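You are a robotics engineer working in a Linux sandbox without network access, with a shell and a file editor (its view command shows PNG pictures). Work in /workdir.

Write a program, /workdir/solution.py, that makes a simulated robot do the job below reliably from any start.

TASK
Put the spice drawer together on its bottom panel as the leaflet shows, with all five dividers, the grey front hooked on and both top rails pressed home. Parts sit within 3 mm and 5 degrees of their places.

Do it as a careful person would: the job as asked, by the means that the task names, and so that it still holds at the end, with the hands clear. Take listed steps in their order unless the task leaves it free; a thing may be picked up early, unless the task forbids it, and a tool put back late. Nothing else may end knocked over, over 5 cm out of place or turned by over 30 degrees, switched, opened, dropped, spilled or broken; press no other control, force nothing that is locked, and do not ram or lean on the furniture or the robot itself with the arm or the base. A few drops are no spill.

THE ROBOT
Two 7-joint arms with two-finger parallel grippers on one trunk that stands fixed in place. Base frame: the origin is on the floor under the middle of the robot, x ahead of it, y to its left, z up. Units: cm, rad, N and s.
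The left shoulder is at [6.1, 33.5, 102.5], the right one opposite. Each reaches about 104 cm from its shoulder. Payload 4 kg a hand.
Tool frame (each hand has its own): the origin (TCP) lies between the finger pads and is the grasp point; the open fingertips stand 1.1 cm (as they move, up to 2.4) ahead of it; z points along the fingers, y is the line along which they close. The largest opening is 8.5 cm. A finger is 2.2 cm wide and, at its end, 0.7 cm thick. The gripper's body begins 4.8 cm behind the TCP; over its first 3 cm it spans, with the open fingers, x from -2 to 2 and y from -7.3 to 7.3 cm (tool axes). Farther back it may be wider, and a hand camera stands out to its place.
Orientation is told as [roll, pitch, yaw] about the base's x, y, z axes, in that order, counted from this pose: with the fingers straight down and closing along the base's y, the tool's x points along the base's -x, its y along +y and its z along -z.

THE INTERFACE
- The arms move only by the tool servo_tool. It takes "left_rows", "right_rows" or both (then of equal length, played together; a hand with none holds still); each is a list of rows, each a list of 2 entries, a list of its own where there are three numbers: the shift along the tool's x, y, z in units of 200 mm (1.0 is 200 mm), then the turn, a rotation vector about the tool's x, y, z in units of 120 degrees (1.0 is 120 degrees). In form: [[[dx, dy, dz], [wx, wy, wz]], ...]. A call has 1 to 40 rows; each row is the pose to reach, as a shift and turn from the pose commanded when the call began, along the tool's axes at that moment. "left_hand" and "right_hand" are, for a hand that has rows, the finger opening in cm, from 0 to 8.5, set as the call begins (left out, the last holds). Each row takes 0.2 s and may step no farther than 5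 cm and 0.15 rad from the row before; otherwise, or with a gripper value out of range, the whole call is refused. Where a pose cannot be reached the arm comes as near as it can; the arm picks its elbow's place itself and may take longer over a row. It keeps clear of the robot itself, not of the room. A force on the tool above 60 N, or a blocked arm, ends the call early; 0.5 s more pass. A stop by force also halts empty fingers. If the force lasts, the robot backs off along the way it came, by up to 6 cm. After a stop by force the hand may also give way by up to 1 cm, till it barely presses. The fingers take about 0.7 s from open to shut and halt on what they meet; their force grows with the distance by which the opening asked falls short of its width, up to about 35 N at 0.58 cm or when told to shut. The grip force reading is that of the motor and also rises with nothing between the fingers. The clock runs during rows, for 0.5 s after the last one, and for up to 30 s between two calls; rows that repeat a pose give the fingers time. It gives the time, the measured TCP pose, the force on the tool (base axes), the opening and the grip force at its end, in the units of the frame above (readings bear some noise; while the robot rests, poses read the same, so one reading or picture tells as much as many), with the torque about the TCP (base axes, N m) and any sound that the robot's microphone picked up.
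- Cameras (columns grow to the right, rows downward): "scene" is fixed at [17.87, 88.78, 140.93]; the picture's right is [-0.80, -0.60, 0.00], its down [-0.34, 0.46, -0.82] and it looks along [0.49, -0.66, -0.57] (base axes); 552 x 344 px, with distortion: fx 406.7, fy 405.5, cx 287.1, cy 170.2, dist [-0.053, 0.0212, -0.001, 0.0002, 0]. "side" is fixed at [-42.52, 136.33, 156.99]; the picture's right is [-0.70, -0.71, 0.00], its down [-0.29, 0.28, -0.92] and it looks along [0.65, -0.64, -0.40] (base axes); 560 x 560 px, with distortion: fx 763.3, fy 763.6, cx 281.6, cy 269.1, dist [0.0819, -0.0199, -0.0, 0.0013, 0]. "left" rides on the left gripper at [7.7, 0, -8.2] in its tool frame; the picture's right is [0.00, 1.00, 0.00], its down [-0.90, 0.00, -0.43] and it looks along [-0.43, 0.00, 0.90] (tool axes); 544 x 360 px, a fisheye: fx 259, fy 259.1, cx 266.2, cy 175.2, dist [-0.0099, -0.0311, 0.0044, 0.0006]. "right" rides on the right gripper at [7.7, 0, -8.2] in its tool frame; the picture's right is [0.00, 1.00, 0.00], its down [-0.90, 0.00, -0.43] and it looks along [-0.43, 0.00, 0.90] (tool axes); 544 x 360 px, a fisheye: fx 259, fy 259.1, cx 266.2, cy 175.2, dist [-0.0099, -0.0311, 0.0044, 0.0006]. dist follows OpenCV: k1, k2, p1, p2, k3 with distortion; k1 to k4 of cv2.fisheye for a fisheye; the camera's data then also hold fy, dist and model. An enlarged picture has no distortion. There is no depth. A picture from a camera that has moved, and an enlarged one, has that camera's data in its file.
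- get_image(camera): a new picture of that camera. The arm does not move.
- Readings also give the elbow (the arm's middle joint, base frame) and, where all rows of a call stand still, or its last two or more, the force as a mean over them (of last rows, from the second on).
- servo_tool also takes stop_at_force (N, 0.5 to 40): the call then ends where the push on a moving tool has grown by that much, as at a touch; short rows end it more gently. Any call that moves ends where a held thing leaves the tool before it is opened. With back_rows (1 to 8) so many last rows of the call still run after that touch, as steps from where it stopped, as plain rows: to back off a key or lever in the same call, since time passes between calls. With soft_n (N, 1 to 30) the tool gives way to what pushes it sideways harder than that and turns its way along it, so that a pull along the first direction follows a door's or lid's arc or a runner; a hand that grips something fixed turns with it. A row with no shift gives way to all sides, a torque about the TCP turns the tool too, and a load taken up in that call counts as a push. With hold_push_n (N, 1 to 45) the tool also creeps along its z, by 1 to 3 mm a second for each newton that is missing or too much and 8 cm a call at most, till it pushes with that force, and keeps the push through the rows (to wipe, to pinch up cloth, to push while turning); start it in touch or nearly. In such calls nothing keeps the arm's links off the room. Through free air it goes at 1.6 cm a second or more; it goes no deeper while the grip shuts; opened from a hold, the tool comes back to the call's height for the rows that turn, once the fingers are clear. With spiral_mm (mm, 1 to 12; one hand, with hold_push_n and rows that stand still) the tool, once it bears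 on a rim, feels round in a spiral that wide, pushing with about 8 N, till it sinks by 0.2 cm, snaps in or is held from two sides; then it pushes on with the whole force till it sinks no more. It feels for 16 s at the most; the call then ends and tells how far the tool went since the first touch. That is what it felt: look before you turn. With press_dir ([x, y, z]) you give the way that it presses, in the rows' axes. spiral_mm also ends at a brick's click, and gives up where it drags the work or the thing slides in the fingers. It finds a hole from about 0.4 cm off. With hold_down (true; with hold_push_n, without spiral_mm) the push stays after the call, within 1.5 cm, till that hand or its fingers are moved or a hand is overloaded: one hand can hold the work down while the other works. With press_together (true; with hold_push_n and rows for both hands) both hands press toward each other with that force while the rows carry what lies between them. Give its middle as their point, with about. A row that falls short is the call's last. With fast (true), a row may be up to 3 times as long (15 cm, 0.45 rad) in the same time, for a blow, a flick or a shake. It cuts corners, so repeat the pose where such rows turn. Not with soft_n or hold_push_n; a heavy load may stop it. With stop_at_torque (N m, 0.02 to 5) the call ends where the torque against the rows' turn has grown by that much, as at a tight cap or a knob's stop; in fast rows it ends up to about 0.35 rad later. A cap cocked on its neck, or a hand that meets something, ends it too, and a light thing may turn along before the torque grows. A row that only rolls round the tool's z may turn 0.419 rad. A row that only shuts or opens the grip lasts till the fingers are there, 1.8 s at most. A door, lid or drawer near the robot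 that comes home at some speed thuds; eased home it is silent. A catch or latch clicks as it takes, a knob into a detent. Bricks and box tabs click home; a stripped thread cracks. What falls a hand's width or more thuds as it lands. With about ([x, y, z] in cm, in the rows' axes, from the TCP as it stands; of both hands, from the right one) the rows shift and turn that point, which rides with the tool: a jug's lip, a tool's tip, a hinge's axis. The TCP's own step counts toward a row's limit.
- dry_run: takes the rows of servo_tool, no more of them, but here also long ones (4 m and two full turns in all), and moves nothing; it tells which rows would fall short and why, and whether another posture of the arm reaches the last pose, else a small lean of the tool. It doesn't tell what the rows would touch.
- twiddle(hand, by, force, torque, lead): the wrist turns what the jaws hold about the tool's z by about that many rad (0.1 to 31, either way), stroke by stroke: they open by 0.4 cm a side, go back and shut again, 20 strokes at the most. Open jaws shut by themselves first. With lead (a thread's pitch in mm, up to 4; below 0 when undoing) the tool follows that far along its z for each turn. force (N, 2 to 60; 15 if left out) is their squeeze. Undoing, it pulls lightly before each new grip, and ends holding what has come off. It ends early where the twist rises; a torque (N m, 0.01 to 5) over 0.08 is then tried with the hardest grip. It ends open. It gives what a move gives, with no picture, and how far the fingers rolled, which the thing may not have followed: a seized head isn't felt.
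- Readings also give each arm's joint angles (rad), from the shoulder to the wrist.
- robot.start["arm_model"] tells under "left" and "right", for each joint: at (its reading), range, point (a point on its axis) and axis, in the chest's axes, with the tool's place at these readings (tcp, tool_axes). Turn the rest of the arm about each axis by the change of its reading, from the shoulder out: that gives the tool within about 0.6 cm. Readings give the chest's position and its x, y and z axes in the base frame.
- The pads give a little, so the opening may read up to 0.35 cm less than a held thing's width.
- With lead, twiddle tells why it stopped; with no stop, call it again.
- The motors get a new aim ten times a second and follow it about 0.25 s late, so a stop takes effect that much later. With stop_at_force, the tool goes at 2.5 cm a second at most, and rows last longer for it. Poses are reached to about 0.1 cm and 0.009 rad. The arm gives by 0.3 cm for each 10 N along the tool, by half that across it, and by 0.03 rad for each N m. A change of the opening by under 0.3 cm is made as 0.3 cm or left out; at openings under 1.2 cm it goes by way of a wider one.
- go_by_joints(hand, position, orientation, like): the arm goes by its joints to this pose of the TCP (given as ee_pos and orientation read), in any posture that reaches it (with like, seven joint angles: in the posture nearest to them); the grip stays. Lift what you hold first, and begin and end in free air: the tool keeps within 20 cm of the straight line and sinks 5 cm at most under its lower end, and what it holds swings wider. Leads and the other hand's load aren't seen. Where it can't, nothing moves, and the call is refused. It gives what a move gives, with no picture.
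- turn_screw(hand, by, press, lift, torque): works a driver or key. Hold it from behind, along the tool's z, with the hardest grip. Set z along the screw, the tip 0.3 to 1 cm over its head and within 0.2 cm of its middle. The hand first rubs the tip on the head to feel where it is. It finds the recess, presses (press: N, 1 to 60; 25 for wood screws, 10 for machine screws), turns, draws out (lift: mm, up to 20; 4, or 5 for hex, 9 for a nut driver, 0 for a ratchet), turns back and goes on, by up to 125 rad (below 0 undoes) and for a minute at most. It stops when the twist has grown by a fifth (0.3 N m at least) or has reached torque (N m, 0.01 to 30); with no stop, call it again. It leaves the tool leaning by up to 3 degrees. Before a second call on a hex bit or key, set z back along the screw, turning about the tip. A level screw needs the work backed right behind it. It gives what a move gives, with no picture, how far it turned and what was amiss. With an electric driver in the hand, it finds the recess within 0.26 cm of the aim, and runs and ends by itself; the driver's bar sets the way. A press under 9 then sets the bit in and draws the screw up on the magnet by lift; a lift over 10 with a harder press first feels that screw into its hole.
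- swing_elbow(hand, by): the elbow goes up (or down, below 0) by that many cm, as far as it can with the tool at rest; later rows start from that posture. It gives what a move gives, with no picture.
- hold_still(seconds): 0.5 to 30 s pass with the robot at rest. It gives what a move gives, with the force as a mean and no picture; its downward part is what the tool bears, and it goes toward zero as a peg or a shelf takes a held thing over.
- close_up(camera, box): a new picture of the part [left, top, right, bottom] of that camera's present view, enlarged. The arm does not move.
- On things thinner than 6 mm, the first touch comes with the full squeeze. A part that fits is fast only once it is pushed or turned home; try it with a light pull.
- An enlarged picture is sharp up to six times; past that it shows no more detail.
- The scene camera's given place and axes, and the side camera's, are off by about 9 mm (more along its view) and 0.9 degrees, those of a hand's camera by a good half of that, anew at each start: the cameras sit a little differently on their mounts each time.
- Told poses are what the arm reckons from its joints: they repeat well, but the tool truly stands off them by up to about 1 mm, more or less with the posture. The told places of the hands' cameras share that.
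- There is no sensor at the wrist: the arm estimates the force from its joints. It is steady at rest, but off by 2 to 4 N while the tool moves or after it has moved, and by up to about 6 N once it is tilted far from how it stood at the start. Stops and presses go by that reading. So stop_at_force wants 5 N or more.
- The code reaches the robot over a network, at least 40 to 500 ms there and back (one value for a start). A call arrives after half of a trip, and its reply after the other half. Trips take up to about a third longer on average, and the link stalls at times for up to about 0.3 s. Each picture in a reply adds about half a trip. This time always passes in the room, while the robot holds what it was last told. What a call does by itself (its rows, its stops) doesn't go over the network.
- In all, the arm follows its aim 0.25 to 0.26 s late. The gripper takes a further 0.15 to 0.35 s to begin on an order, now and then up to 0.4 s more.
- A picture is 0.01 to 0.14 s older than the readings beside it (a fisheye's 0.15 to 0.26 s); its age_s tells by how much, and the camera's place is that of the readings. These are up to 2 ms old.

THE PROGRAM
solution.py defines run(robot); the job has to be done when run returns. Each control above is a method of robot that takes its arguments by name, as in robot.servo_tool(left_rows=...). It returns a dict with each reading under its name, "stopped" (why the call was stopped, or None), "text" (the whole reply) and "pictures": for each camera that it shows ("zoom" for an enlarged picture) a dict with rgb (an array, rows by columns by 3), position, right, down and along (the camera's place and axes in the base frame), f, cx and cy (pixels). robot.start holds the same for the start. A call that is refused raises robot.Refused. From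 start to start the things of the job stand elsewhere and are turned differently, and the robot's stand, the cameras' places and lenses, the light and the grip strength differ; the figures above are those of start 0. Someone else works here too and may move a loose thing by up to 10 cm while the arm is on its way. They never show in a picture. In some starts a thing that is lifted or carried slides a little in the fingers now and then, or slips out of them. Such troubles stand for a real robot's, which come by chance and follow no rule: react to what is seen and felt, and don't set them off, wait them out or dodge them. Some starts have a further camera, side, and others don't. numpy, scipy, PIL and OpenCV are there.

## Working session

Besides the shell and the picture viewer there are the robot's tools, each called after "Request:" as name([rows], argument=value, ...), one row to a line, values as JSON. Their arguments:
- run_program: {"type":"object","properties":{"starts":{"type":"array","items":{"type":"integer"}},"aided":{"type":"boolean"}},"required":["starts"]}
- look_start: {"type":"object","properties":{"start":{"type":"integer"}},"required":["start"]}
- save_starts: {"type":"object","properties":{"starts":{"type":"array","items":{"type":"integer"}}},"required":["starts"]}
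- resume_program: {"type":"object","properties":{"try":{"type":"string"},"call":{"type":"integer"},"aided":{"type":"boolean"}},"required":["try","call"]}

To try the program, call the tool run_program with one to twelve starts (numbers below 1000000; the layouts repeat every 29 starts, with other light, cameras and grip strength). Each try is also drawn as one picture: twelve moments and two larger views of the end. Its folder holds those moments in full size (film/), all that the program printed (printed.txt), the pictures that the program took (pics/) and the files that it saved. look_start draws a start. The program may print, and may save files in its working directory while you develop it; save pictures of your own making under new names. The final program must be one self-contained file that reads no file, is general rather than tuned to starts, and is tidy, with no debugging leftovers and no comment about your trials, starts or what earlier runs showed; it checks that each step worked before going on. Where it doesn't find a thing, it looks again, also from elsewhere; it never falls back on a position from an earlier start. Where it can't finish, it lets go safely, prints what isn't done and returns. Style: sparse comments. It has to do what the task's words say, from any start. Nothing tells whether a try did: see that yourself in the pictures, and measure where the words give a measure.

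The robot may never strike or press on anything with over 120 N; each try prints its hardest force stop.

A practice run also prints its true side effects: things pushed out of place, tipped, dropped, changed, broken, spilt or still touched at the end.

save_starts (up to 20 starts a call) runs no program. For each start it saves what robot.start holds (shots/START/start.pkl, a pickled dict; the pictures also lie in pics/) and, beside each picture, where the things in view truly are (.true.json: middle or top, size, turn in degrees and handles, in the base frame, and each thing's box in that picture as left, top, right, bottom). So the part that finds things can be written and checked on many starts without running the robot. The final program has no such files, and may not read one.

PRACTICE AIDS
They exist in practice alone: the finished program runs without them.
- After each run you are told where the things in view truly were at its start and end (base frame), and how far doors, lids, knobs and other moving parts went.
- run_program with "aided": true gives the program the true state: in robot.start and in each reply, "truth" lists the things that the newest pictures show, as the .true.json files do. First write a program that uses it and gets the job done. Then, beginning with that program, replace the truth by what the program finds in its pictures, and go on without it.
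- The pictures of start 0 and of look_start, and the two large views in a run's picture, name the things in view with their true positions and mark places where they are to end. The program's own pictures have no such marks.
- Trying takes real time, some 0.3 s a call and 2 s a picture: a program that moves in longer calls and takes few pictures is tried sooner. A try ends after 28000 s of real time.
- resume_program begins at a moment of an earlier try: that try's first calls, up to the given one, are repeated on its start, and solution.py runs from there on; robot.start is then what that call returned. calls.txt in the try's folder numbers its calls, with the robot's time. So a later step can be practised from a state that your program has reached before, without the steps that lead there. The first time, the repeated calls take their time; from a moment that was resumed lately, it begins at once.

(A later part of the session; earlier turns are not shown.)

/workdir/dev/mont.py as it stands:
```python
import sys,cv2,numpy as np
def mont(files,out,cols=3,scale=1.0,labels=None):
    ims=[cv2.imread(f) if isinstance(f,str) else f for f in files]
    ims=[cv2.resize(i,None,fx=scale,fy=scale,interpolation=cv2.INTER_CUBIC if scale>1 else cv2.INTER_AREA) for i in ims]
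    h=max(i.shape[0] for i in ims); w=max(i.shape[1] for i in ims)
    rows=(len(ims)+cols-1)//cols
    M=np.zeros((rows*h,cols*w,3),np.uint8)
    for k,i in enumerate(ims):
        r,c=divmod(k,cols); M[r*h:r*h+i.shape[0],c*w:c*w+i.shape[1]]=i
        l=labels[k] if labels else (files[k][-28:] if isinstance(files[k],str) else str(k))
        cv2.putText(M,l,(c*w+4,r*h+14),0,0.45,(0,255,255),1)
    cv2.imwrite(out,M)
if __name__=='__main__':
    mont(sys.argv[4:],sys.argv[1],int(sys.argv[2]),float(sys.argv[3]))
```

View /workdir/runs/028_start142/film.png

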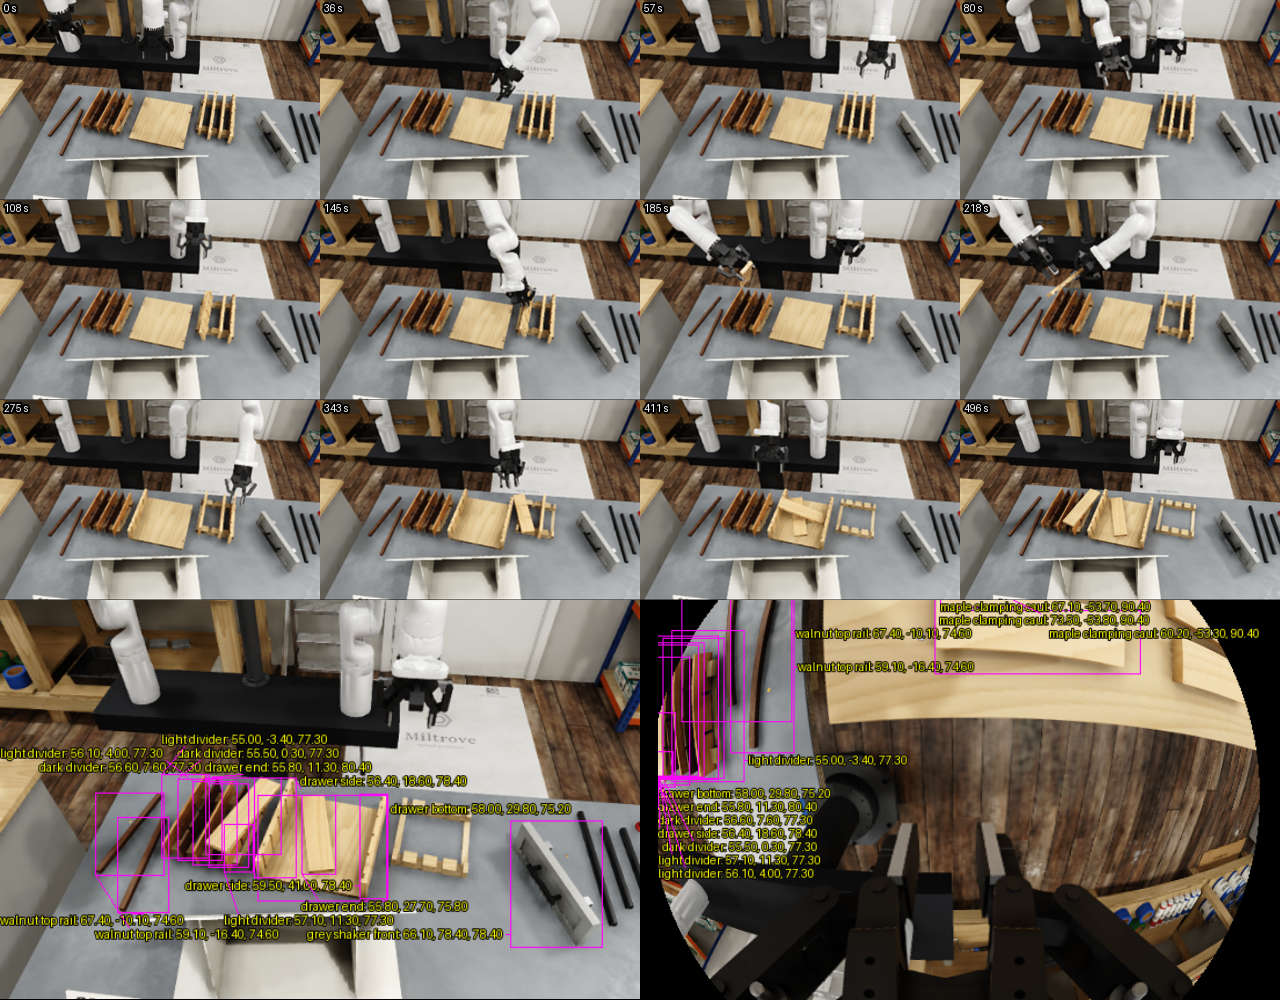

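```bash
cd /workdir && awk '/^\[624 /{p=1} /^\[956 /{p=0} p' runs/028_start145/trace.txt | grep -v 'locate' | cut -c1-220 | head -120
```

```text
[624 t=1090] fit_next(rail) ...
  [624-624] plan(rail) -> right rail@[ 78.96 -29.79  74.  ]/177.8 -> [64.54  1.23 80.89]/179.7 cost 0.0 G [0.7 0.  2.8] tilt 0.55 
  [627-627] confirm(rail@[ 78.96 -29.79  74.  ]/177.8, view) -> True rail@[ 78.84 -29.78  74.  ]/177.7 1.00 true rail[78.9, -29.7, 74.6]/-92/t0/z[74.0, 75.3]
  [628-631] close_on(right, rail@[ 78.84 -29.78  74.  ]/177.7, [0.7 0.  2.8] z[-0.52  0.   -0.85], (0.200,0.200,0.030,0.005,0.003,0.020), 0.750) RAISED Trouble: the fingers did not close on the rail
  [634-636] view_of((78.286,-29.767)) -> view 
      cand rail 1.00@83,-33/176 0.72@59,-41/-1 0.70@58,-44/166 0.69@59,-42/175 0.40@92,-62/-0
  found (rail@[ 83.11 -33.36  74.01]/176.3)
  [624-636] take(rail) -> None 
[636 t=1110] fit_next(rail) ...
  [636-636] plan(rail) -> right rail@[ 83.11 -33.36  74.01]/176.3 -> [64.54  1.23 80.89]/179.7 cost 0.0 G [0.7 0.  2.8] tilt 0.55 
  [640-640] confirm(rail@[ 83.11 -33.36  74.01]/176.3, view) -> True rail@[ 83.03 -33.27  74.  ]/176.5 1.00 true rail[83.0, -33.4, 74.6]/86/t90/z[74.0, 75.3]
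  [641-644] close_on(right, rail@[ 83.03 -33.27  74.  ]/176.5, [0.7 0.  2.8] z[-0.52  0.   -0.85], (0.200,0.200,0.030,0.005,0.003,0.020), 0.750) -> None off [0.8 0.5 0.2 2.3 0.4 0.8] F [-2.  -1.9 -0.6] M [ 0.35 -0.33  0.
  [636-644] take(rail) -> right rail@[ 83.1  -33.26  74.  ]/176.6 -> [64.54  1.23 80.89]/179.7 cost 0.0 G [0.7 0.  2.8] tilt 0.55 
  [646-646] measure_hold(right, (view)) -> True [0.97] [ 83.05 -33.24  76.56] true rail[83.0, -33.2, 77.2]/180/t90/z[76.5, 77.8]
  [652-652] measure_hold(right, (view,view)) -> True [0.78, 0.99] [64.5   1.27 83.77] true rail[64.4, 1.3, 84.3]/28/t90/z[83.6, 85.0]
  [650-652] sight(right) -> True hold [-0.4 -0.   1.3 -0.   1.5 -1. ] base [0.6 0.7 0.8 1.9]
  [656-656] measure_hold(right, (view,view,view)) -> True [0.96, 0.94, 1.0] [64.28  1.08 82.02] true rail[64.3, 1.1, 82.5]/27/t90/z[81.8, 83.2]
  [653-656] sight(right) -> True hold [ 1.   0.1  1.3 -0.1  1.4 -1.6] base [0.2 0.2 0.7 0.4]
  [656-660] settle(right, [64.45  1.08 81.97]/179.9) -> None [ 0.1 -0.2  0.3  1.  -2.2 -1.5]
  [663-663] measure_hold(right, (view,view)) -> True [0.84, 0.97] [64.63  1.22 81.71] true rail[64.5, 1.2, 82.3]/91/t90/z[81.6, 82.9]
  [661-663] sight(right) -> True hold [-0.2  0.   1.3 -0.1 -0.2 -1.4] base [-0.4 -0.2  0.6 -0.3]
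  [668-668] measure_hold(right, (view,view,view)) -> True [0.97, 0.93, 1.0] [64.36  1.2  81.94] true rail[64.4, 1.3, 82.5]/108/t91/z[81.8, 83.2]
  [665-668] sight(right) -> True hold [ 0.7  0.1  1.1 -0.1  1.1 -2.3] base [0.3 0.1 0.5 2.3]
  [668-675] settle(right, [64.43  1.09 81.95]/-179.9) -> None [ 0.3 -0.2  0.2  3.5 -0.5  0. ]
  [678-678] measure_hold(right, (view,view)) -> True [0.79, 0.97] [64.64  1.17 81.71] true rail[64.5, 1.2, 82.2]/91/t90/z[81.6, 82.9]
  [676-678] sight(right) -> True hold [-0.3  0.   1.5 -0.2 -5.2 -1.3] base [-0.4  0.2  0.5 -2.1]
  [685-685] measure_hold(right, (view,view,view)) -> True [0.97, 0.84, 1.0] [64.33  1.09 81.84] true rail[64.4, 1.1, 82.4]/61/t90/z[81.7, 83.1]
  [682-685] sight(right) -> True hold [ 0.9  0.1  1.4 -0.2 -2.1 -1.7] base [-0.2 -0.3  0.8  0.5]
  [685-689] settle(right, [64.52  1.01 81.98]/180.0) -> None [ 0.2 -0.2 -0.   5.1  0.3 -1.8]
  [692-692] measure_hold(right, (view,view)) -> True [0.8, 0.98] [64.72  1.12 81.72] true rail[64.6, 1.2, 82.2]/91/t90/z[81.6, 82.9]
  [690-692] sight(right) -> True hold [-0.2  0.   1.7 -0.3 -7.3 -0.6] base [-0.1  0.2  0.6 -0.6]
  [697-697] measure_hold(right, (view,view,view)) -> True [0.95, 0.66, 1.0] [64.47  1.15 82.13] true rail[64.4, 1.2, 82.4]/129/t90/z[81.8, 83.1]
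  [694-697] sight(right) -> True hold [ -0.3   0.1   3.9  -0.3 -43.1  -2.3] base [ 0.1 -0.4  1.8  0.9]
  [697-701] settle(right, [64.54  1.24 82.08]/179.9) -> None [ 0.1  0.2 -0.1 -0.2  0.3 -2.7]
  [704-704] measure_hold(right, (view,view)) -> True [0.9, 0.97] [64.55  1.4  81.7 ] true rail[64.4, 1.4, 82.2]/91/t90/z[81.6, 82.9]
  [702-704] sight(right) -> True hold [  0.2  -0.1   1.6  -0.3 -50.   -2.5] base [ 0.1  0.2  0.6 -0.2]
  [709-709] measure_hold(right, (view,view,view)) -> True [0.97, 0.93, 1.0] [64.35  1.15 81.98] true rail[64.4, 1.2, 82.5]/53/t90/z[81.8, 83.2]
  [706-709] sight(right) -> True hold [  1.4   0.    1.9  -0.3 -48.3  -3.8] base [ 0.2 -0.6  1.1 -0.4]
  [709-711] settle(right, [64.36  1.18 82.01]/179.9) -> None [ 0.   0.2 -0.1  4.7 -0.9 -1.6]
  [714-714] measure_hold(right, (view,view)) -> True [0.77, 0.97] [64.61  1.27 81.71] true rail[64.5, 1.3, 82.3]/90/t90/z[81.6, 82.9]
  [712-714] sight(right) -> True hold [  0.2  -0.1   2.1  -0.4 -53.5  -2.2] base [-0.4  0.5  0.5  0.1]
  [719-719] measure_hold(right, (view,view,view)) -> True [0.95, 0.93, 1.0] [64.44  1.15 81.89] true rail[64.5, 1.2, 82.4]/133/t90/z[81.7, 83.1]
  [716-719] sight(right) -> True hold [  1.5   0.    2.2  -0.4 -51.6  -3.3] base [ 0.5  0.4  0.6 -0.1]
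  [719-724] settle(right, [64.58  1.05 81.96]/179.8) -> None [ 0.   0.2  0.6  0.5  0.7 -0.1]
  [727-727] measure_hold(right, (view,view)) -> True [0.8, 0.97] [64.77  1.18 81.72] true rail[64.7, 1.2, 82.3]/91/t90/z[81.6, 82.9]
  [725-727] sight(right) -> True hold [  0.3  -0.1   2.3  -0.4 -57.5  -1.8] base [-0.3 -0.2  0.5  0.3]
  [732-732] measure_hold(right, (view,view,view)) -> True [0.94, 0.92, 1.0] [64.43  1.12 81.97] true rail[64.4, 1.1, 82.5]/64/t90/z[81.8, 83.2]
  [729-732] sight(right) -> True hold [  1.6   0.    2.3  -0.4 -55.7  -3.3] base [-0.3 -0.   0.7 -0.4]
  [732-736] settle(right, [64.54  0.95 81.97]/179.9) -> None [-0.   0.2 -0.5  0.4 -1.3  0.7]
  [739-739] measure_hold(right, (view,view)) -> True [0.9, 0.99] [64.74  1.01 81.69] true rail[64.6, 1.0, 82.2]/-96/t90/z[81.6, 82.9]
  [737-739] sight(right) -> True hold [  0.5  -0.    2.   -0.5 -58.5  -1.9] base [ 0.1 -0.4  0.5  0.7]
  [745-745] measure_hold(right, (view,view,view)) -> True [0.94, 0.93, 1.0] [64.51  1.2  82.  ] true rail[64.5, 1.2, 82.5]/153/t90/z[81.8, 83.3]
  [742-745] sight(right) -> True hold [  1.6   0.    2.2  -0.5 -56.9  -2.7] base [0.4 0.1 0.6 0.4]
  [745-758] settle(right, [64.5   1.3  81.96]/-180.0) -> None [-0.6 -0.2  0.4 -1.3  4.5 -7.2]
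  [761-761] measure_hold(right, (view,view)) -> True [0.81, 0.97] [64.71  1.31 81.72] true rail[64.6, 1.3, 82.2]/91/t90/z[81.6, 82.9]
  [759-761] sight(right) -> True hold [  0.5  -0.1   2.4  -0.6 -64.7  -2.7] base [  1.4   1.4   0.7 -13.4]
  [766-766] measure_hold(right, (view,view,view)) -> True [0.94, 0.76, 1.0] [64.34  0.99 82.15] true rail[64.2, 1.0, 82.6]/137/t90/z[81.8, 83.3]
  [763-766] sight(right) -> True hold [  0.1  -0.1   3.6  -0.5 -92.5  -4.6] base [-0.7  1.  -0.  -0.7]
  [766-769] settle(right, [64.07  0.89 81.9 ]/179.2) -> None [ 0.  -0.   0.8  4.1  3.9  0.6]
  [772-772] measure_hold(right, (view,view)) -> True [0.8, 0.93] [64.2   1.02 81.73] true rail[64.1, 1.0, 82.3]/90/t90/z[81.6, 82.9]
  [770-772] sight(right) -> True hold [   0.3   -0.2    2.6   -0.6 -103.6   -3.2] base [ 0.6 -1.   0.5  1.6]
  [777-777] measure_hold(right, (view,view,view)) -> True [0.91, 0.67, 1.0] [64.33  1.06 81.07] true rail[64.1, 1.1, 82.5]/105/t90/z[81.9, 83.2]
  [774-777] sight(right) -> True hold [  0.8   0.   -6.6  -0.5 -37.7  -3.4] base [ 0.2 -0.1  0.8 -2. ]
  [652-777] enter(right, [-0.   11.35  6.8 ]/0.0) RAISED Slipped: the rail slid in the fingers
[777 t=1298] put_back(right) ...
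  [781-781] measure_hold(right, (view)) -> True [0.95] [ 83.1  -33.19  77.05] true rail[83.0, -33.1, 78.5]/-2/t90/z[77.0, 79.9]
  [782-787] settle(right, [ 83.1  -33.26  76.  ]/176.6) -> None [ 0.3  0.2  0.6 -1.3  2.7  0.3]
  [787-788] sink(right, [ 83.1  -33.26  74.  ]/176.6, glance) -> True miss [-0.3 -0.6 -0.6 -1.3  6.7 -1.6] F [ 0.9 -0.9  0.9] M [ 0.12  0.02 -0.06] w 1.28
  [777-788] put_back(right) -> True 
[791 t=1322] fit_next(rail) ...
  [791-791] plan(rail) -> right rail@[ 83.1  -33.26  74.  ]/176.6 -> [64.21  1.06 80.88]/179.1 cost 0.0 G [0.7 0.  2.8] tilt 0.55 
  [795-795] confirm(rail@[ 83.1  -33.26  74.  ]/176.6, view) -> True rail@[ 83.02 -33.22  74.  ]/176.6 1.00 true rail[83.0, -33.2, 74.6]/-146/t90/z[74.0, 75.3]
  [796-799] close_on(right, rail@[ 83.02 -33.22  74.  ]/176.6, [0.7 0.  2.8] z[-0.52  0.   -0.85], (0.200,0.200,0.030,0.005,0.003,0.020), 0.750) -> None off [ 0.5  0.3  0.8 -1.  -0.7  0.6] F [ 0.7 -2.   0. ] M [0.3  0.09
  [791-799] take(rail) -> right rail@[ 83.08 -33.24  74.  ]/176.6 -> [64.21  1.06 80.88]/179.1 cost 0.0 G [0.7 0.  2.8] tilt 0.55 
  [801-801] measure_hold(right, (view)) -> True [0.98] [ 83.12 -33.19  75.93] true rail[83.0, -33.1, 76.6]/-88/t90/z[75.9, 77.3]
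  [806-806] measure_hold(right, (view,view)) -> True [0.8, 0.99] [64.25  1.03 83.78] true rail[64.1, 1.0, 84.3]/-50/t90/z[83.6, 85.0]
  [804-806] sight(right) -> True hold [ 0.1 -0.1 -3.8 -0.1  1.7 -1.2] base [-0.3 -0.1  0.6  1.9]
  [810-810] measure_hold(right, (view,view,view)) -> True [0.93, 0.94, 1.0] [64.07  1.   81.87] true rail[64.1, 1.1, 82.5]/-47/t90/z[81.8, 83.1]
  [807-810] sight(right) -> True hold [ 1.2  0.1 -3.9 -0.1  1.3 -2.5] base [0.4 0.1 0.4 0.1]
  [810-812] settle(right, [64.19  1.03 81.94]/179.3) -> None [ 0.  -0.1  0.4 -1.3 -3.4 -0.9]
  [815-815] measure_hold(right, (view,view)) -> True [0.82, 1.0] [64.36  1.15 81.68] true rail[64.2, 1.2, 82.2]/91/t90/z[81.6, 82.9]
  [813-815] sight(right) -> True hold [ 0.  -0.  -3.9 -0.2  0.1 -0.8] base [-0.3 -0.1  0.4  0.3]
  [820-820] measure_hold(right, (view,view,view)) -> True [0.95, 0.92, 1.0] [64.12  1.09 81.94] true rail[64.1, 1.1, 82.5]/106/t90/z[81.8, 83.1]
  [817-820] sight(right) -> True hold [ 1.2  0.1 -3.6 -0.2  3.5 -1.1] base [ 0.7 -0.1  0.7 -0.3]
  [820-827] settle(right, [64.11  1.02 81.97]/179.1) -> None [-0.2 -0.   0.4  2.   4.8  1.4]
  [830-830] measure_hold(right, (view,view)) -> True [0.82, 0.99] [64.27  1.12 81.72] true rail[64.2, 1.1, 82.2]/90/t90/z[81.6, 82.9]
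  [828-830] sight(right) -> True hold [-0.  -0.  -3.7 -0.3 -3.9 -0.1] base [-0.6  0.1  0.5  0.1]
  [838-838] measure_hold(right, (view,view,view)) -> True [0.94, 0.93, 1.0] [64.1   0.97 81.96] true rail[64.1, 1.0, 82.5]/-152/t90/z[81.8, 83.2]
  [835-838] sight(right) -> True hold [ 1.3  0.  -3.7 -0.3 -1.7 -0.7] base [ 0.2 -0.3  0.8  0.1]
  [838-841] settle(right, [64.19  0.96 81.98]/179.3) -> None [-0.1  0.1  0.5 -2.3  2.6 -1.7]
  [844-844] measure_hold(right, (view,view)) -> True [0.78, 0.99] [64.36  1.05 81.73] true rail[64.3, 1.0, 82.2]/-91/t90/z[81.6, 82.9]
  [842-844] sight(right) -> True hold [ 0.1 -0.1 -3.5 -0.4 -7.7 -0.6] base [-0.2  0.   0.6 -0.8]
  [849-849] measure_hold(right, (view,view,view)) -> True [0.96, 0.92, 1.0] [64.13  1.02 81.92] true rail[64.1, 1.0, 82.5]/-84/t90/z[81.8, 83.1]
  [846-849] sight(right) -> True hold [ 1.3  0.1 -3.7 -0.4 -4.6 -1.2] base [-0.2  0.3  0.6  0.1]
  [849-859] settle(right, [64.22  1.12 81.96]/179.2) -> None [ 0.2  0.2  0.6 -1.6  1.6 -1.4]
  [862-862] measure_hold(right, (view,view)) -> True [0.87, 0.96] [64.4   1.18 81.71] true rail[64.3, 1.2, 82.3]/91/t90/z[81.6, 82.9]
  [860-862] sight(right) -> True hold [ 0.3 -0.  -3.8 -0.5 -9.3 -0.6] base [ 0.1 -0.2  0.6  0.1]
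  [869-869] measure_hold(right, (view,view,view)) -> True [0.96, 0.93, 1.0] [64.16  1.06 81.98] true rail[64.2, 1.1, 82.5]/120/t90/z[81.9, 83.2]
  [866-869] sight(right) -> True hold [ 1.2  0.2 -3.6 -0.5 -4.9 -0.9] base [0.3 0.3 0.4 0.6]
  [869-872] settle(right, [64.07  1.01 81.94]/179.2) -> None [-0.   0.2 -0.1  1.8 -2.7  1.9]
  [875-875] measure_hold(right, (view,view)) -> True [0.82, 0.99] [64.22  1.05 81.72] true rail[64.1, 1.1, 82.2]/90/t90/z[81.6, 82.9]
  [873-875] sight(right) -> True hold [ 0.1 -0.  -3.4 -0.5 -5.5 -0.4] base [-0.4 -0.   0.5 -0. ]
  [880-880] measure_hold(right, (view,view,view)) -> True [0.93, 0.93, 1.0] [64.1   0.99 81.92] true rail[64.1, 1.0, 82.5]/129/t90/z[81.8, 83.2]
  [877-880] sight(right) -> True hold [ 1.1  0.1 -3.7 -0.6  0.1 -1.5] base [ 0.2 -0.3  0.5  0.3]
  [880-881] settle(right, [64.32  1.04 81.95]/179.3) -> None [-0.2  0.2  0.5  1.7  2.4  0. ]
  [884-884] measure_hold(right, (view,view)) -> True [0.83, 1.0] [64.51  1.11 81.72] true rail[64.4, 1.1, 82.2]/-95/t90/z[81.6, 82.9]
  [882-884] sight(right) -> True hold [ 0.1 -0.  -3.3 -0.6 -7.1 -0.3] base [-0.3  0.2  0.6  0.2]
  [889-889] measure_hold(right, (view,view,view)) -> True [0.96, 0.86, 1.0] [64.14  1.06 81.96] true rail[64.2, 1.1, 82.5]/150/t90/z[81.8, 83.1]
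  [886-889] sight(right) -> True hold [ 1.4  0.1 -3.4 -0.6 -3.4 -1.1] base [ 0.2 -0.2  0.7 -0.5]
  [889-896] settle(right, [64.23  0.87 81.97]/179.3) -> None [-0.1  0.3  0.2 -1.8  0.9  0.7]
  [899-899] measure_hold(right, (view,view)) -> True [0.84, 0.99] [64.41  0.95 81.7 ] true rail[64.3, 1.0, 82.2]/-91/t90/z[81.6, 82.9]
  [897-899] sight(right) -> True hold [ 0.1 -0.2 -3.5 -0.7 -7.6 -0.5] base [-0.  -0.   0.5  1.4]
  [904-904] measure_hold(right, (view,view,view)) -> True [0.97, 0.67, 1.0] [64.23  1.04 82.18] true rail[64.2, 1.0, 82.5]/39/t90/z[81.9, 83.2]
  [901-904] sight(right) -> True hold [  0.3  -0.   -1.2  -0.7 -37.7  -2.1] base [ 0.   0.6  0.7 -2.3]
  [904-912] settle(right, [64.23  1.1  81.97]/179.2) -> None [-0.1  0.2  0.2  1.5  4.6 -0.3]
  [915-915] measure_hold(right, (view,view)) -> True [0.85, 0.99] [64.35  1.17 81.69] true rail[64.2, 1.2, 82.2]/-96/t90/z[81.6, 82.9]
  [913-915] sight(right) -> True hold [  0.5  -0.1  -3.4  -0.8 -48.5  -0.3] base [-0.2 -0.6  0.4  1.5]
  [922-922] measure_hold(right, (view,view,view)) -> True [0.95, 0.93, 1.0] [64.25  1.02 81.8 ] true rail[64.2, 1.1, 82.4]/132/t90/z[81.7, 83.1]
  [919-922] sight(right) -> True hold [  1.4   0.1  -3.7  -0.8 -45.4  -0.6] base [ 0.  -0.   0.1 -0.2]
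  [922-927] settle(right, [64.05  1.05 81.91]/179.3) -> None [-0.3 -0.1  0.1  1.3  0.9  0.9]
```

```bash
cd /workdir && awk '/^\[1567 /{p=1} p' runs/028_start145/trace.txt | grep -v 'locate' | cut -c1-260 | tail -32; grep 'check(' runs/028_start145/trace.txt | cut -c1-260; cat dev/pics.py
```

```text
[1583 t=2445] hand_over(right, [10]) ...
  [1592-1595] close_on(left, rail@[56.28 -0.05 99.69]/-29.4, [-3.2 -0.7  0.6] z[ 0.  1. -0.], (0.150,0.150,0.150,0.020,0.010,0.010), 0) -> None off [-0.4 -0.4  0.1  3.8 -0.   8.3] F [0.3 1.  2.8] M [0.41 0.5  0.04] w 1.31
  [1589-1595] approach(left, rail@[56.29  0.   99.73]/-29.4, [-3.2 -0.7  0.6] z[ 0.  1. -0.], 2.870) -> None 
  [1583-1600] hand_over(right, [10]) -> (left,[-3.2 -0.7  0.6] z[ 0.  1. -0.]) 
[1600 t=2480] hand_over(left, [10]) ...
  [1607-1610] close_on(right, rail@[55.91  0.27 98.35]/-120.4, [3.3 0.  2.7] z[-0.64  0.   -0.76], (0.150,0.150,0.150,0.020,0.010,0.010), 0) -> None off [-0.7 -0.  -0.2 -3.3 -4.4  3. ] F [-3.4 -1.8  0.5] M [ 0.2  -0.33 -0.25] w 1.28
  [1604-1610] approach(right, rail@[55.94  0.25 98.37]/-120.2, [3.3 0.  2.7] z[-0.64  0.   -0.76], 2.900) -> None 
  [1600-1616] hand_over(left, [10]) -> (right,[3.3 0.  2.7] z[-0.64  0.   -0.76]) 
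  [1567-1616] retrieve(rail@[ 81.12 -28.9   86.34]/177.3) -> right rail@[55.82  0.31 98.34]/-120.2 -> [64.45  1.15 80.81]/179.3 cost 2.9 G [3.3 0.  2.7] tilt 0.70 
  [1618-1618] measure_hold(right, (view)) -> True [0.98] [ 55.79   0.32 100.87] true rail[56.3, 0.0, 101.4]/-30/t46/z[100.5, 102.3]
  [1622-1622] measure_hold(right, (view,view)) -> True [0.97, 1.0] [64.57  1.14 83.59] true rail[64.5, 1.1, 84.1]/-90/t1/z[83.2, 85.1]
  [1620-1622] sight(right) -> True hold [ -0.7   0.2  -0.3  -0.1 -28.   -3. ] base [0.7 0.1 0.5 1.2]
  [1626-1626] measure_hold(right, (view,view,view)) -> True [0.96, 0.64, 1.0] [64.49  1.09 81.62] true rail[64.3, 1.1, 82.5]/-90/t0/z[81.8, 83.1]
  [1623-1626] sight(right) -> True hold [ -1.6   0.4  -3.7  -0.1 -19.6  -4.1] base [ 0.   0.5  1.4 -0.7]
  [1626-1627] settle(right, [64.35  0.99 82.04]/179.4) -> None [-0.1  0.1 -0.4  2.1  5.  -0.3]
  [1630-1630] measure_hold(right, (view,view)) -> True [0.8, 0.97] [64.33  1.04 81.62] true rail[64.2, 1.0, 82.1]/-90/t0/z[81.4, 82.8]
  [1628-1630] sight(right) -> True hold [ -1.    0.2   0.1  -0.1 -26.6  -2.7] base [-0.1 -0.4  0.9  0.8]
  [1635-1635] measure_hold(right, (view,view,view)) -> True [0.98, 0.67, 1.0] [64.12  1.13 82.01] true rail[64.2, 1.1, 82.4]/-90/t0/z[81.8, 83.1]
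  [1632-1635] sight(right) -> True hold [  1.5   0.4   0.4  -0.2 -27.8  -4.2] base [ 0.3 -0.6  1.7  0.3]
  [1635-1638] settle(right, [64.29  1.13 82.07]/179.5) -> None [ 0.1 -0.2  0.1  2.  -3.2 -1.2]
  [1641-1641] measure_hold(right, (view,view)) -> True [0.96, 0.92] [64.52  1.2  81.25] true rail[64.4, 1.2, 81.8]/-90/t0/z[81.1, 82.4]
  [1639-1641] sight(right) -> True hold [ -0.8   0.3  -0.4  -0.2 -27.6  -3.6] base [-0.6  0.2  0.9 -0. ]
  [1622-1641] enter(right, [-0.   11.35  6.8 ]/0.0) -> None miss [-0.2 -0.3  3.2  2.7 -3.  -0.7] F [-1.1 -2.1  1.2] M [0.19 0.12 0.06] w 1.28
  [1641-1642] sink(right, [64.44  1.17 80.89]/179.4, g) -> True miss [-0.7 -0.1  1.6 -0.3  1.   0.1] F [-0.8 -2.8  6.2] M [0.15 0.21 0.15] w 1.28
  [1642-1643] push(right, 12) -> None F [-3.4 -3.1 11.3] M [0.13 0.16 0.16] w 1.28
  [1643-1644] push(right, 20) -> None F [-6.3 -4.6 19.2] M [0.08 0.17 0.14] w 1.28
    !! call 1645 servo_tool: None ['heard: snap']
  [1644-1645] push(right, 28) -> None F [-8.7 -6.9 27.5] M [-0.05  0.18  0.2 ] w 1.31
  [1648-1650] check(right, rail@[64.54  1.19 80.94]/179.3, [-0.   11.35  6.8 ]/0.0, True) -> True [-0.2  0.2  0.   0.   0.  -3.3] true rail[64.4, 1.1, 81.5]/-90/t0/z[80.8, 82.1] panel[64.5, 12.5, 75.2]/-90/t0/z[74.0, 76.4]
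  [1651-1655] view_of((64.600,12.519), left) -> view 
      cand rail 1.00@65,24/179 0.98@64,1/179 0.88@62,1/179 0.74@66,1/179 0.73@66,24/-1
  [1651-1655] find_drawer() -> None panel@[64.4  12.49 74.03]/179.2 true panel[64.5, 12.5, 75.2]/-90/t0/z[74.0, 76.4]
  [70-72] check(left, side@[64.29 23.73 75.23]/179.3, [ -0.   -11.35   1.2 ]/0.0, False) -> True [ 0.4 -0.8  0.   0.   0.   3.6] true side[64.4, 23.7, 78.4]/-90/t0/z[75.2, 81.6] panel[64.3, 12.4, 75.2]/-90/t0/z[74.0, 76.4]
  [217-219] check(left, side@[64.3   1.09 75.14]/-0.5, [ 0.   11.35  1.2 ]/180.0, False) -> True [-0.3 -0.   0.   0.   0.   0.2] true side[64.3, 1.1, 78.4]/90/t0/z[75.2, 81.6] panel[64.4, 12.5, 75.2]/-90/t0/z[74.0, 76.4]
  [254-256] check(left, end@[75.25 12.5  75.28]/89.4, [-10.9   0.    1.2]/-90.0, False) -> True [ 0.4 -0.2  0.   0.   0.   3.2] true end[75.3, 12.5, 78.0]/-180/t0/z[75.2, 80.8] panel[64.4, 12.5, 75.2]/-90/t0/z[74.0, 76.4]
  [317-319] check(left, end@[53.46 12.42 75.23]/-90.5, [10.9  0.   1.2]/90.0, False) -> True [ 0.3  0.4  0.   0.   0.  -0.8] true end[53.6, 12.4, 78.0]/0/t0/z[75.2, 80.8] panel[64.4, 12.4, 75.2]/-90/t0/z[74.0, 76.4]
  [400-402] check(right, dark@[64.58 16.14 75.28]/-0.2, [ 0.  -3.6  1.2]/180.0, False) -> True [-0.3 -0.8  0.   0.   0.   0.5] true dark[64.5, 16.2, 77.7]/-90/t0/z[75.2, 80.2] panel[64.4, 12.5, 75.2]/-90/t0/z[74.0, 76.4]
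  [437-439] check(right, dark@[64.55  8.93 75.21]/-0.1, [0.  3.6 1.2]/180.0, False) -> True [-0.1 -0.2  0.   0.   0.   0.9] true dark[64.5, 8.9, 77.7]/-90/t0/z[75.2, 80.2] panel[64.4, 12.5, 75.2]/-90/t0/z[74.0, 76.4]
  [474-478] check(left, light@[69.83 12.48 75.25]/-90.5, [-5.4 -0.   1.2]/90.0, False) -> True [ 0.2 -0.   0.   0.   0.  -0.2] true light[69.9, 12.5, 77.7]/-180/t0/z[75.2, 80.2] panel[64.4, 12.5, 75.2]/-90/t0/z[74.0, 76.4]
  [512-514] check(left, light@[64.42 12.47 75.23]/-90.7, [0.  0.  1.2]/90.0, False) -> True [ 0.3  0.1  0.   0.   0.  -1.8] true light[64.5, 12.4, 77.7]/180/t0/z[75.2, 80.2] panel[64.5, 12.5, 75.2]/-90/t0/z[74.0, 76.4]
  [542-544] check(right, light@[59.19 12.43 75.22]/89.7, [5.4 0.  1.2]/-90.0, False) -> True [ 1.2  0.3  0.   0.   0.  -0.9] true light[59.1, 12.5, 77.7]/0/t0/z[75.2, 80.2] panel[64.5, 12.5, 75.2]/-90/t0/z[74.0, 76.4]
  [574-576] check(left, front@[50.83 12.43 74.29]/-90.6, [13.45 -0.    0.25]/90.0, False) -> True [-1.1  0.   0.   0.   0.   3.2] true front[51.2, 12.6, 78.6]/0/t1/z[74.1, 83.0] panel[64.5, 12.5, 75.2]/-90/t0/z[74.0, 76.4]
  [621-623] check(right, rail@[64.53 24.05 80.84]/-180.0, [  0.   -11.35   6.8 ]/-0.0, True) -> True [-0.  -1.1  0.   0.   0.   1.1] true rail[64.4, 24.0, 81.5]/-90/t1/z[80.8, 82.1] panel[64.5, 12.5, 75.2]/-90/t0/z[74.0, 76.4]
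  [1648-1650] check(right, rail@[64.54  1.19 80.94]/179.3, [-0.   11.35  6.8 ]/0.0, True) -> True [-0.2  0.2  0.   0.   0.  -3.3] true rail[64.4, 1.1, 81.5]/-90/t0/z[80.8, 82.1] panel[64.5, 12.5, 75.2]/-90/t0/z[74.0, 76.4]
# usage: pics.py run_folder cols scale call numbers...  -> view/m.png
import sys,pickle,cv2
sys.path.insert(0,'/workdir/dev')
from mont import mont
L=[]
with open(sys.argv[1]+'/log.pkl','rb') as f:
    while True:
        try: L.append(pickle.load(f))
        except Exception: break
want=[]
for a in sys.argv[4:]:
    lo,_,hi=a.partition('-'); want+=range(int(lo),min(int(hi or lo),len(L)-1)+1)
ims,labels=[],[]
for n in want:
    r=L[n][2]
    if isinstance(r,dict):
        for k,p in r['pictures'].items():
            ims.append(cv2.imdecode(p['rgb'],1)[:,:,::-1].copy()); labels.append(f'{n} {k}')
mont(ims,'/workdir/view/m.png',int(sys.argv[2]),float(sys.argv[3]),labels); print(labels)
```

```bash
cd /workdir && python3 dev/pics.py runs/028_start145 3 1.0 627-656
```

```text
['627 right', '631 right', '636 right', '640 right', '644 right', '646 right', '651 right', '652 zoom', '654 right', '655 zoom', '656 zoom']
```

View /workdir/view/m.png

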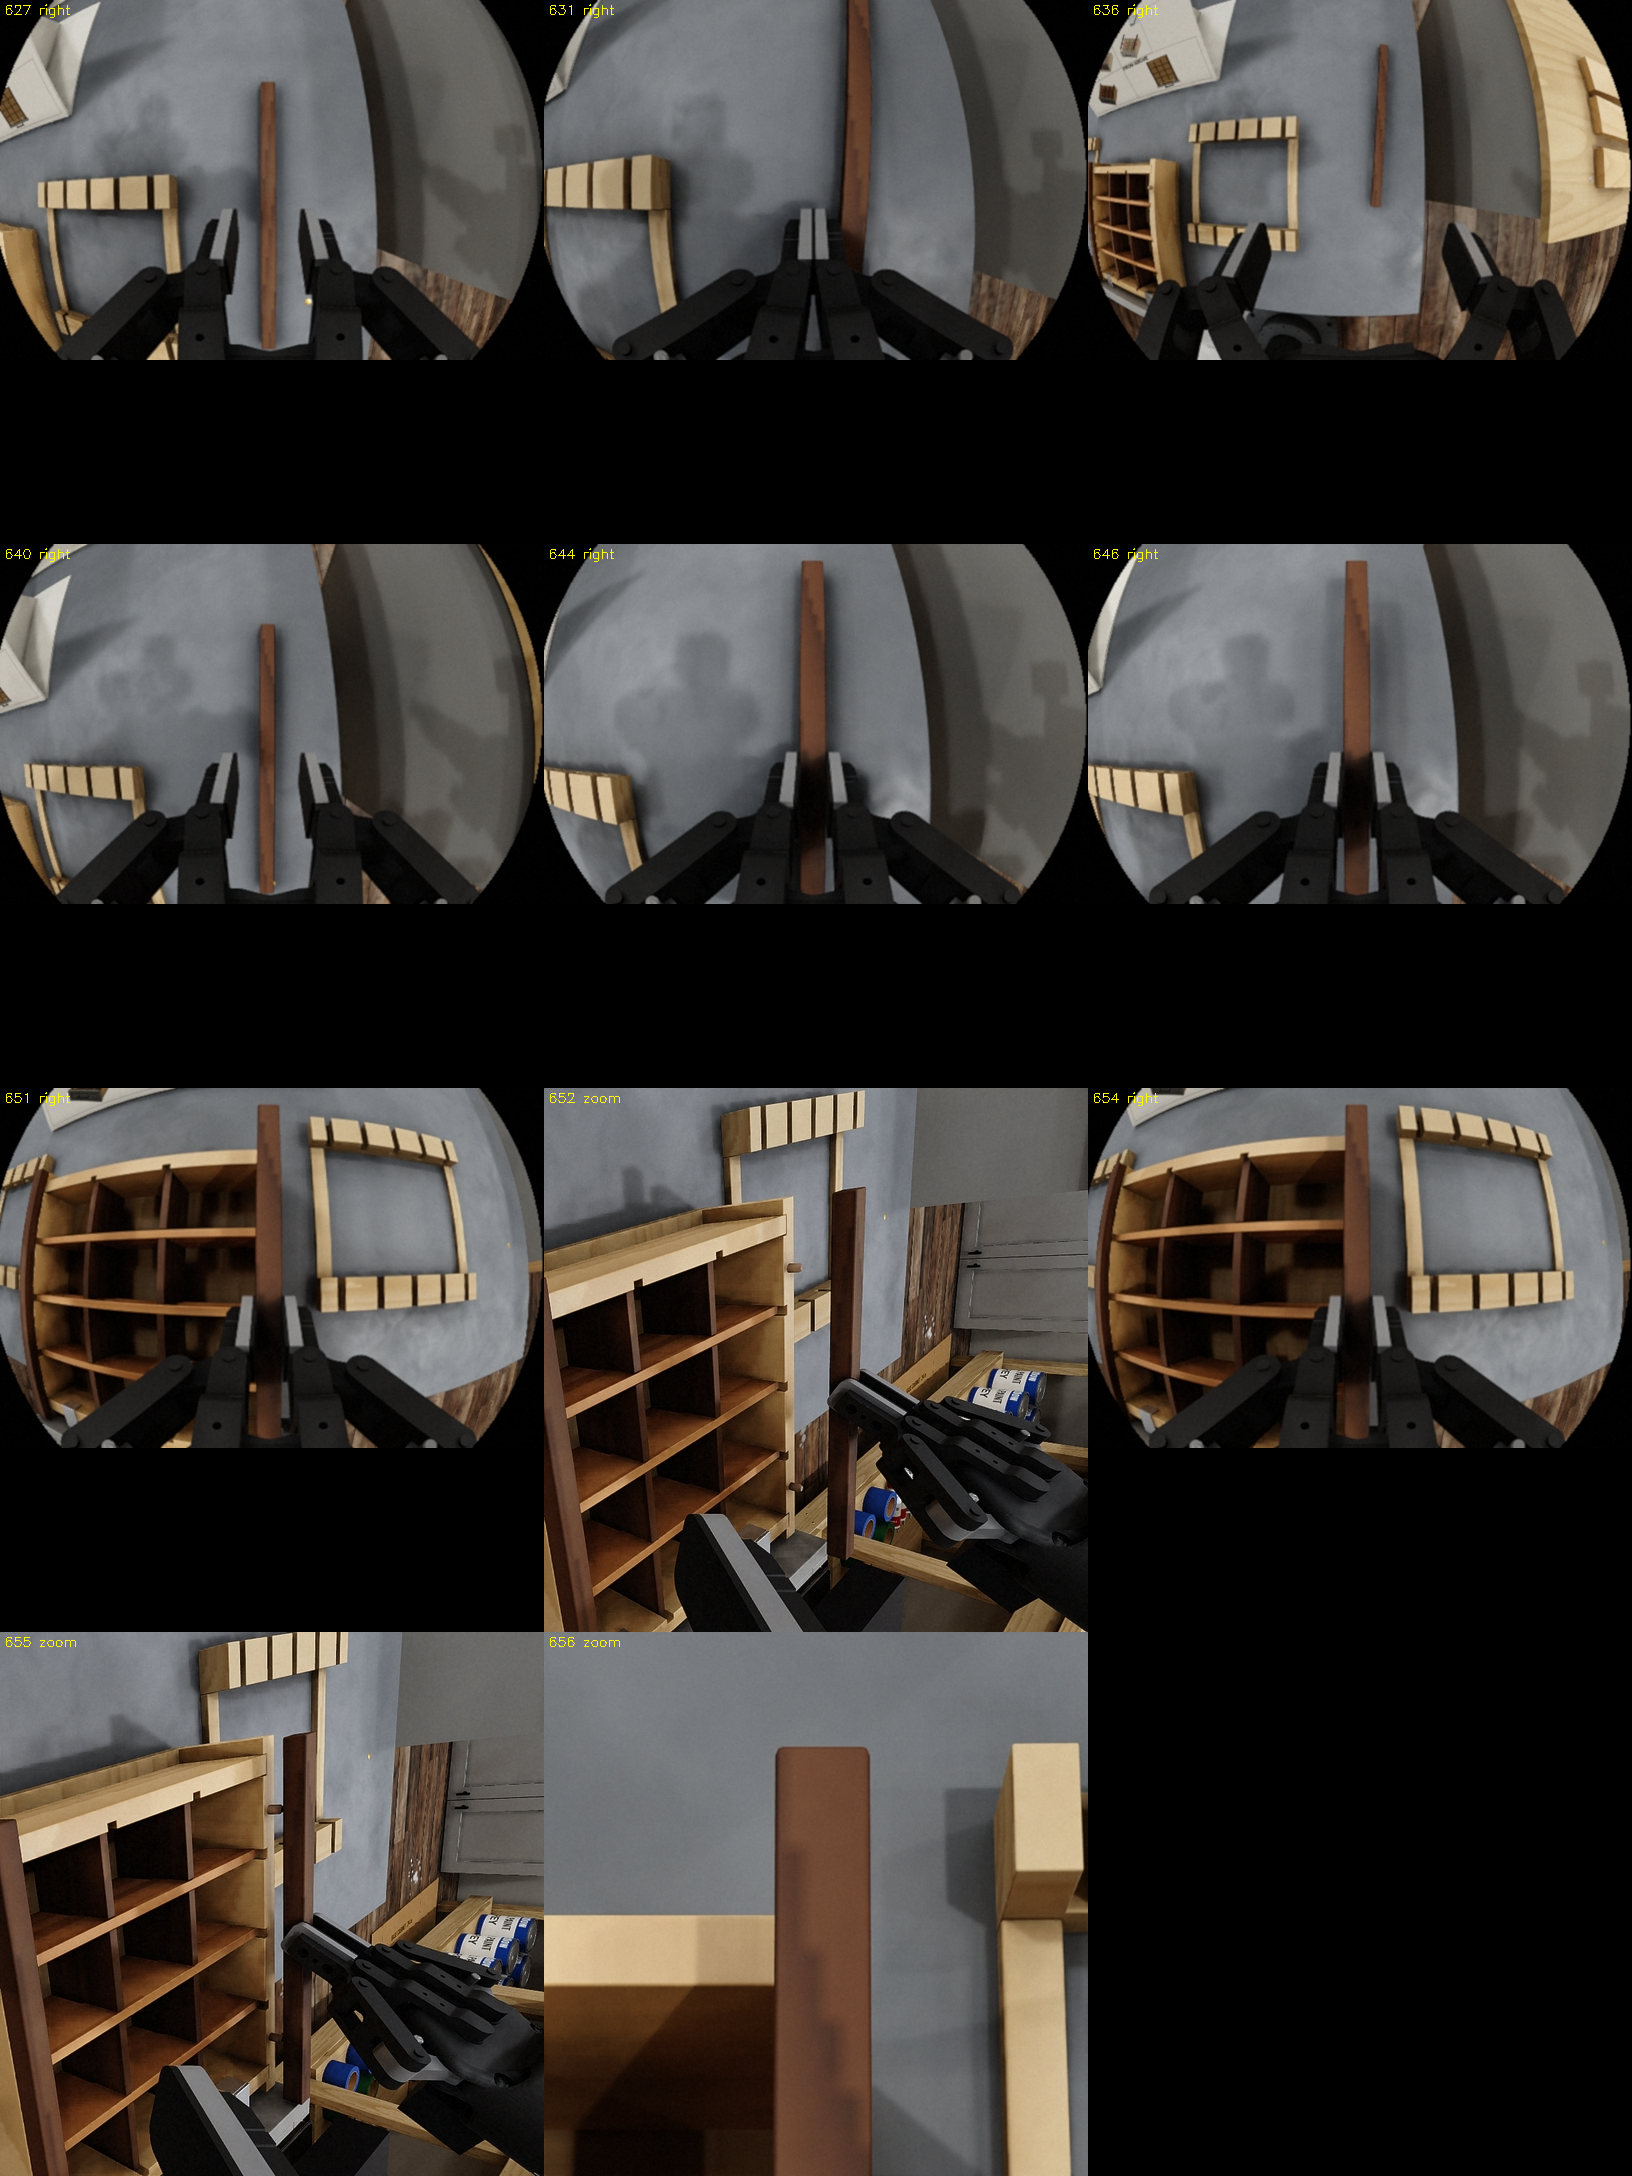

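```bash
cd /workdir && python3 dev/pics.py runs/028_start145 3 1.0 1567-1618
```

```text
['1569 right', '1571 right', '1573 right', '1575 right', '1578 right', '1582 right', '1588 right', '1589 left', '1591 left', '1595 left', '1603 left', '1604 right', '1606 right', '1610 right', '1618 right']
```

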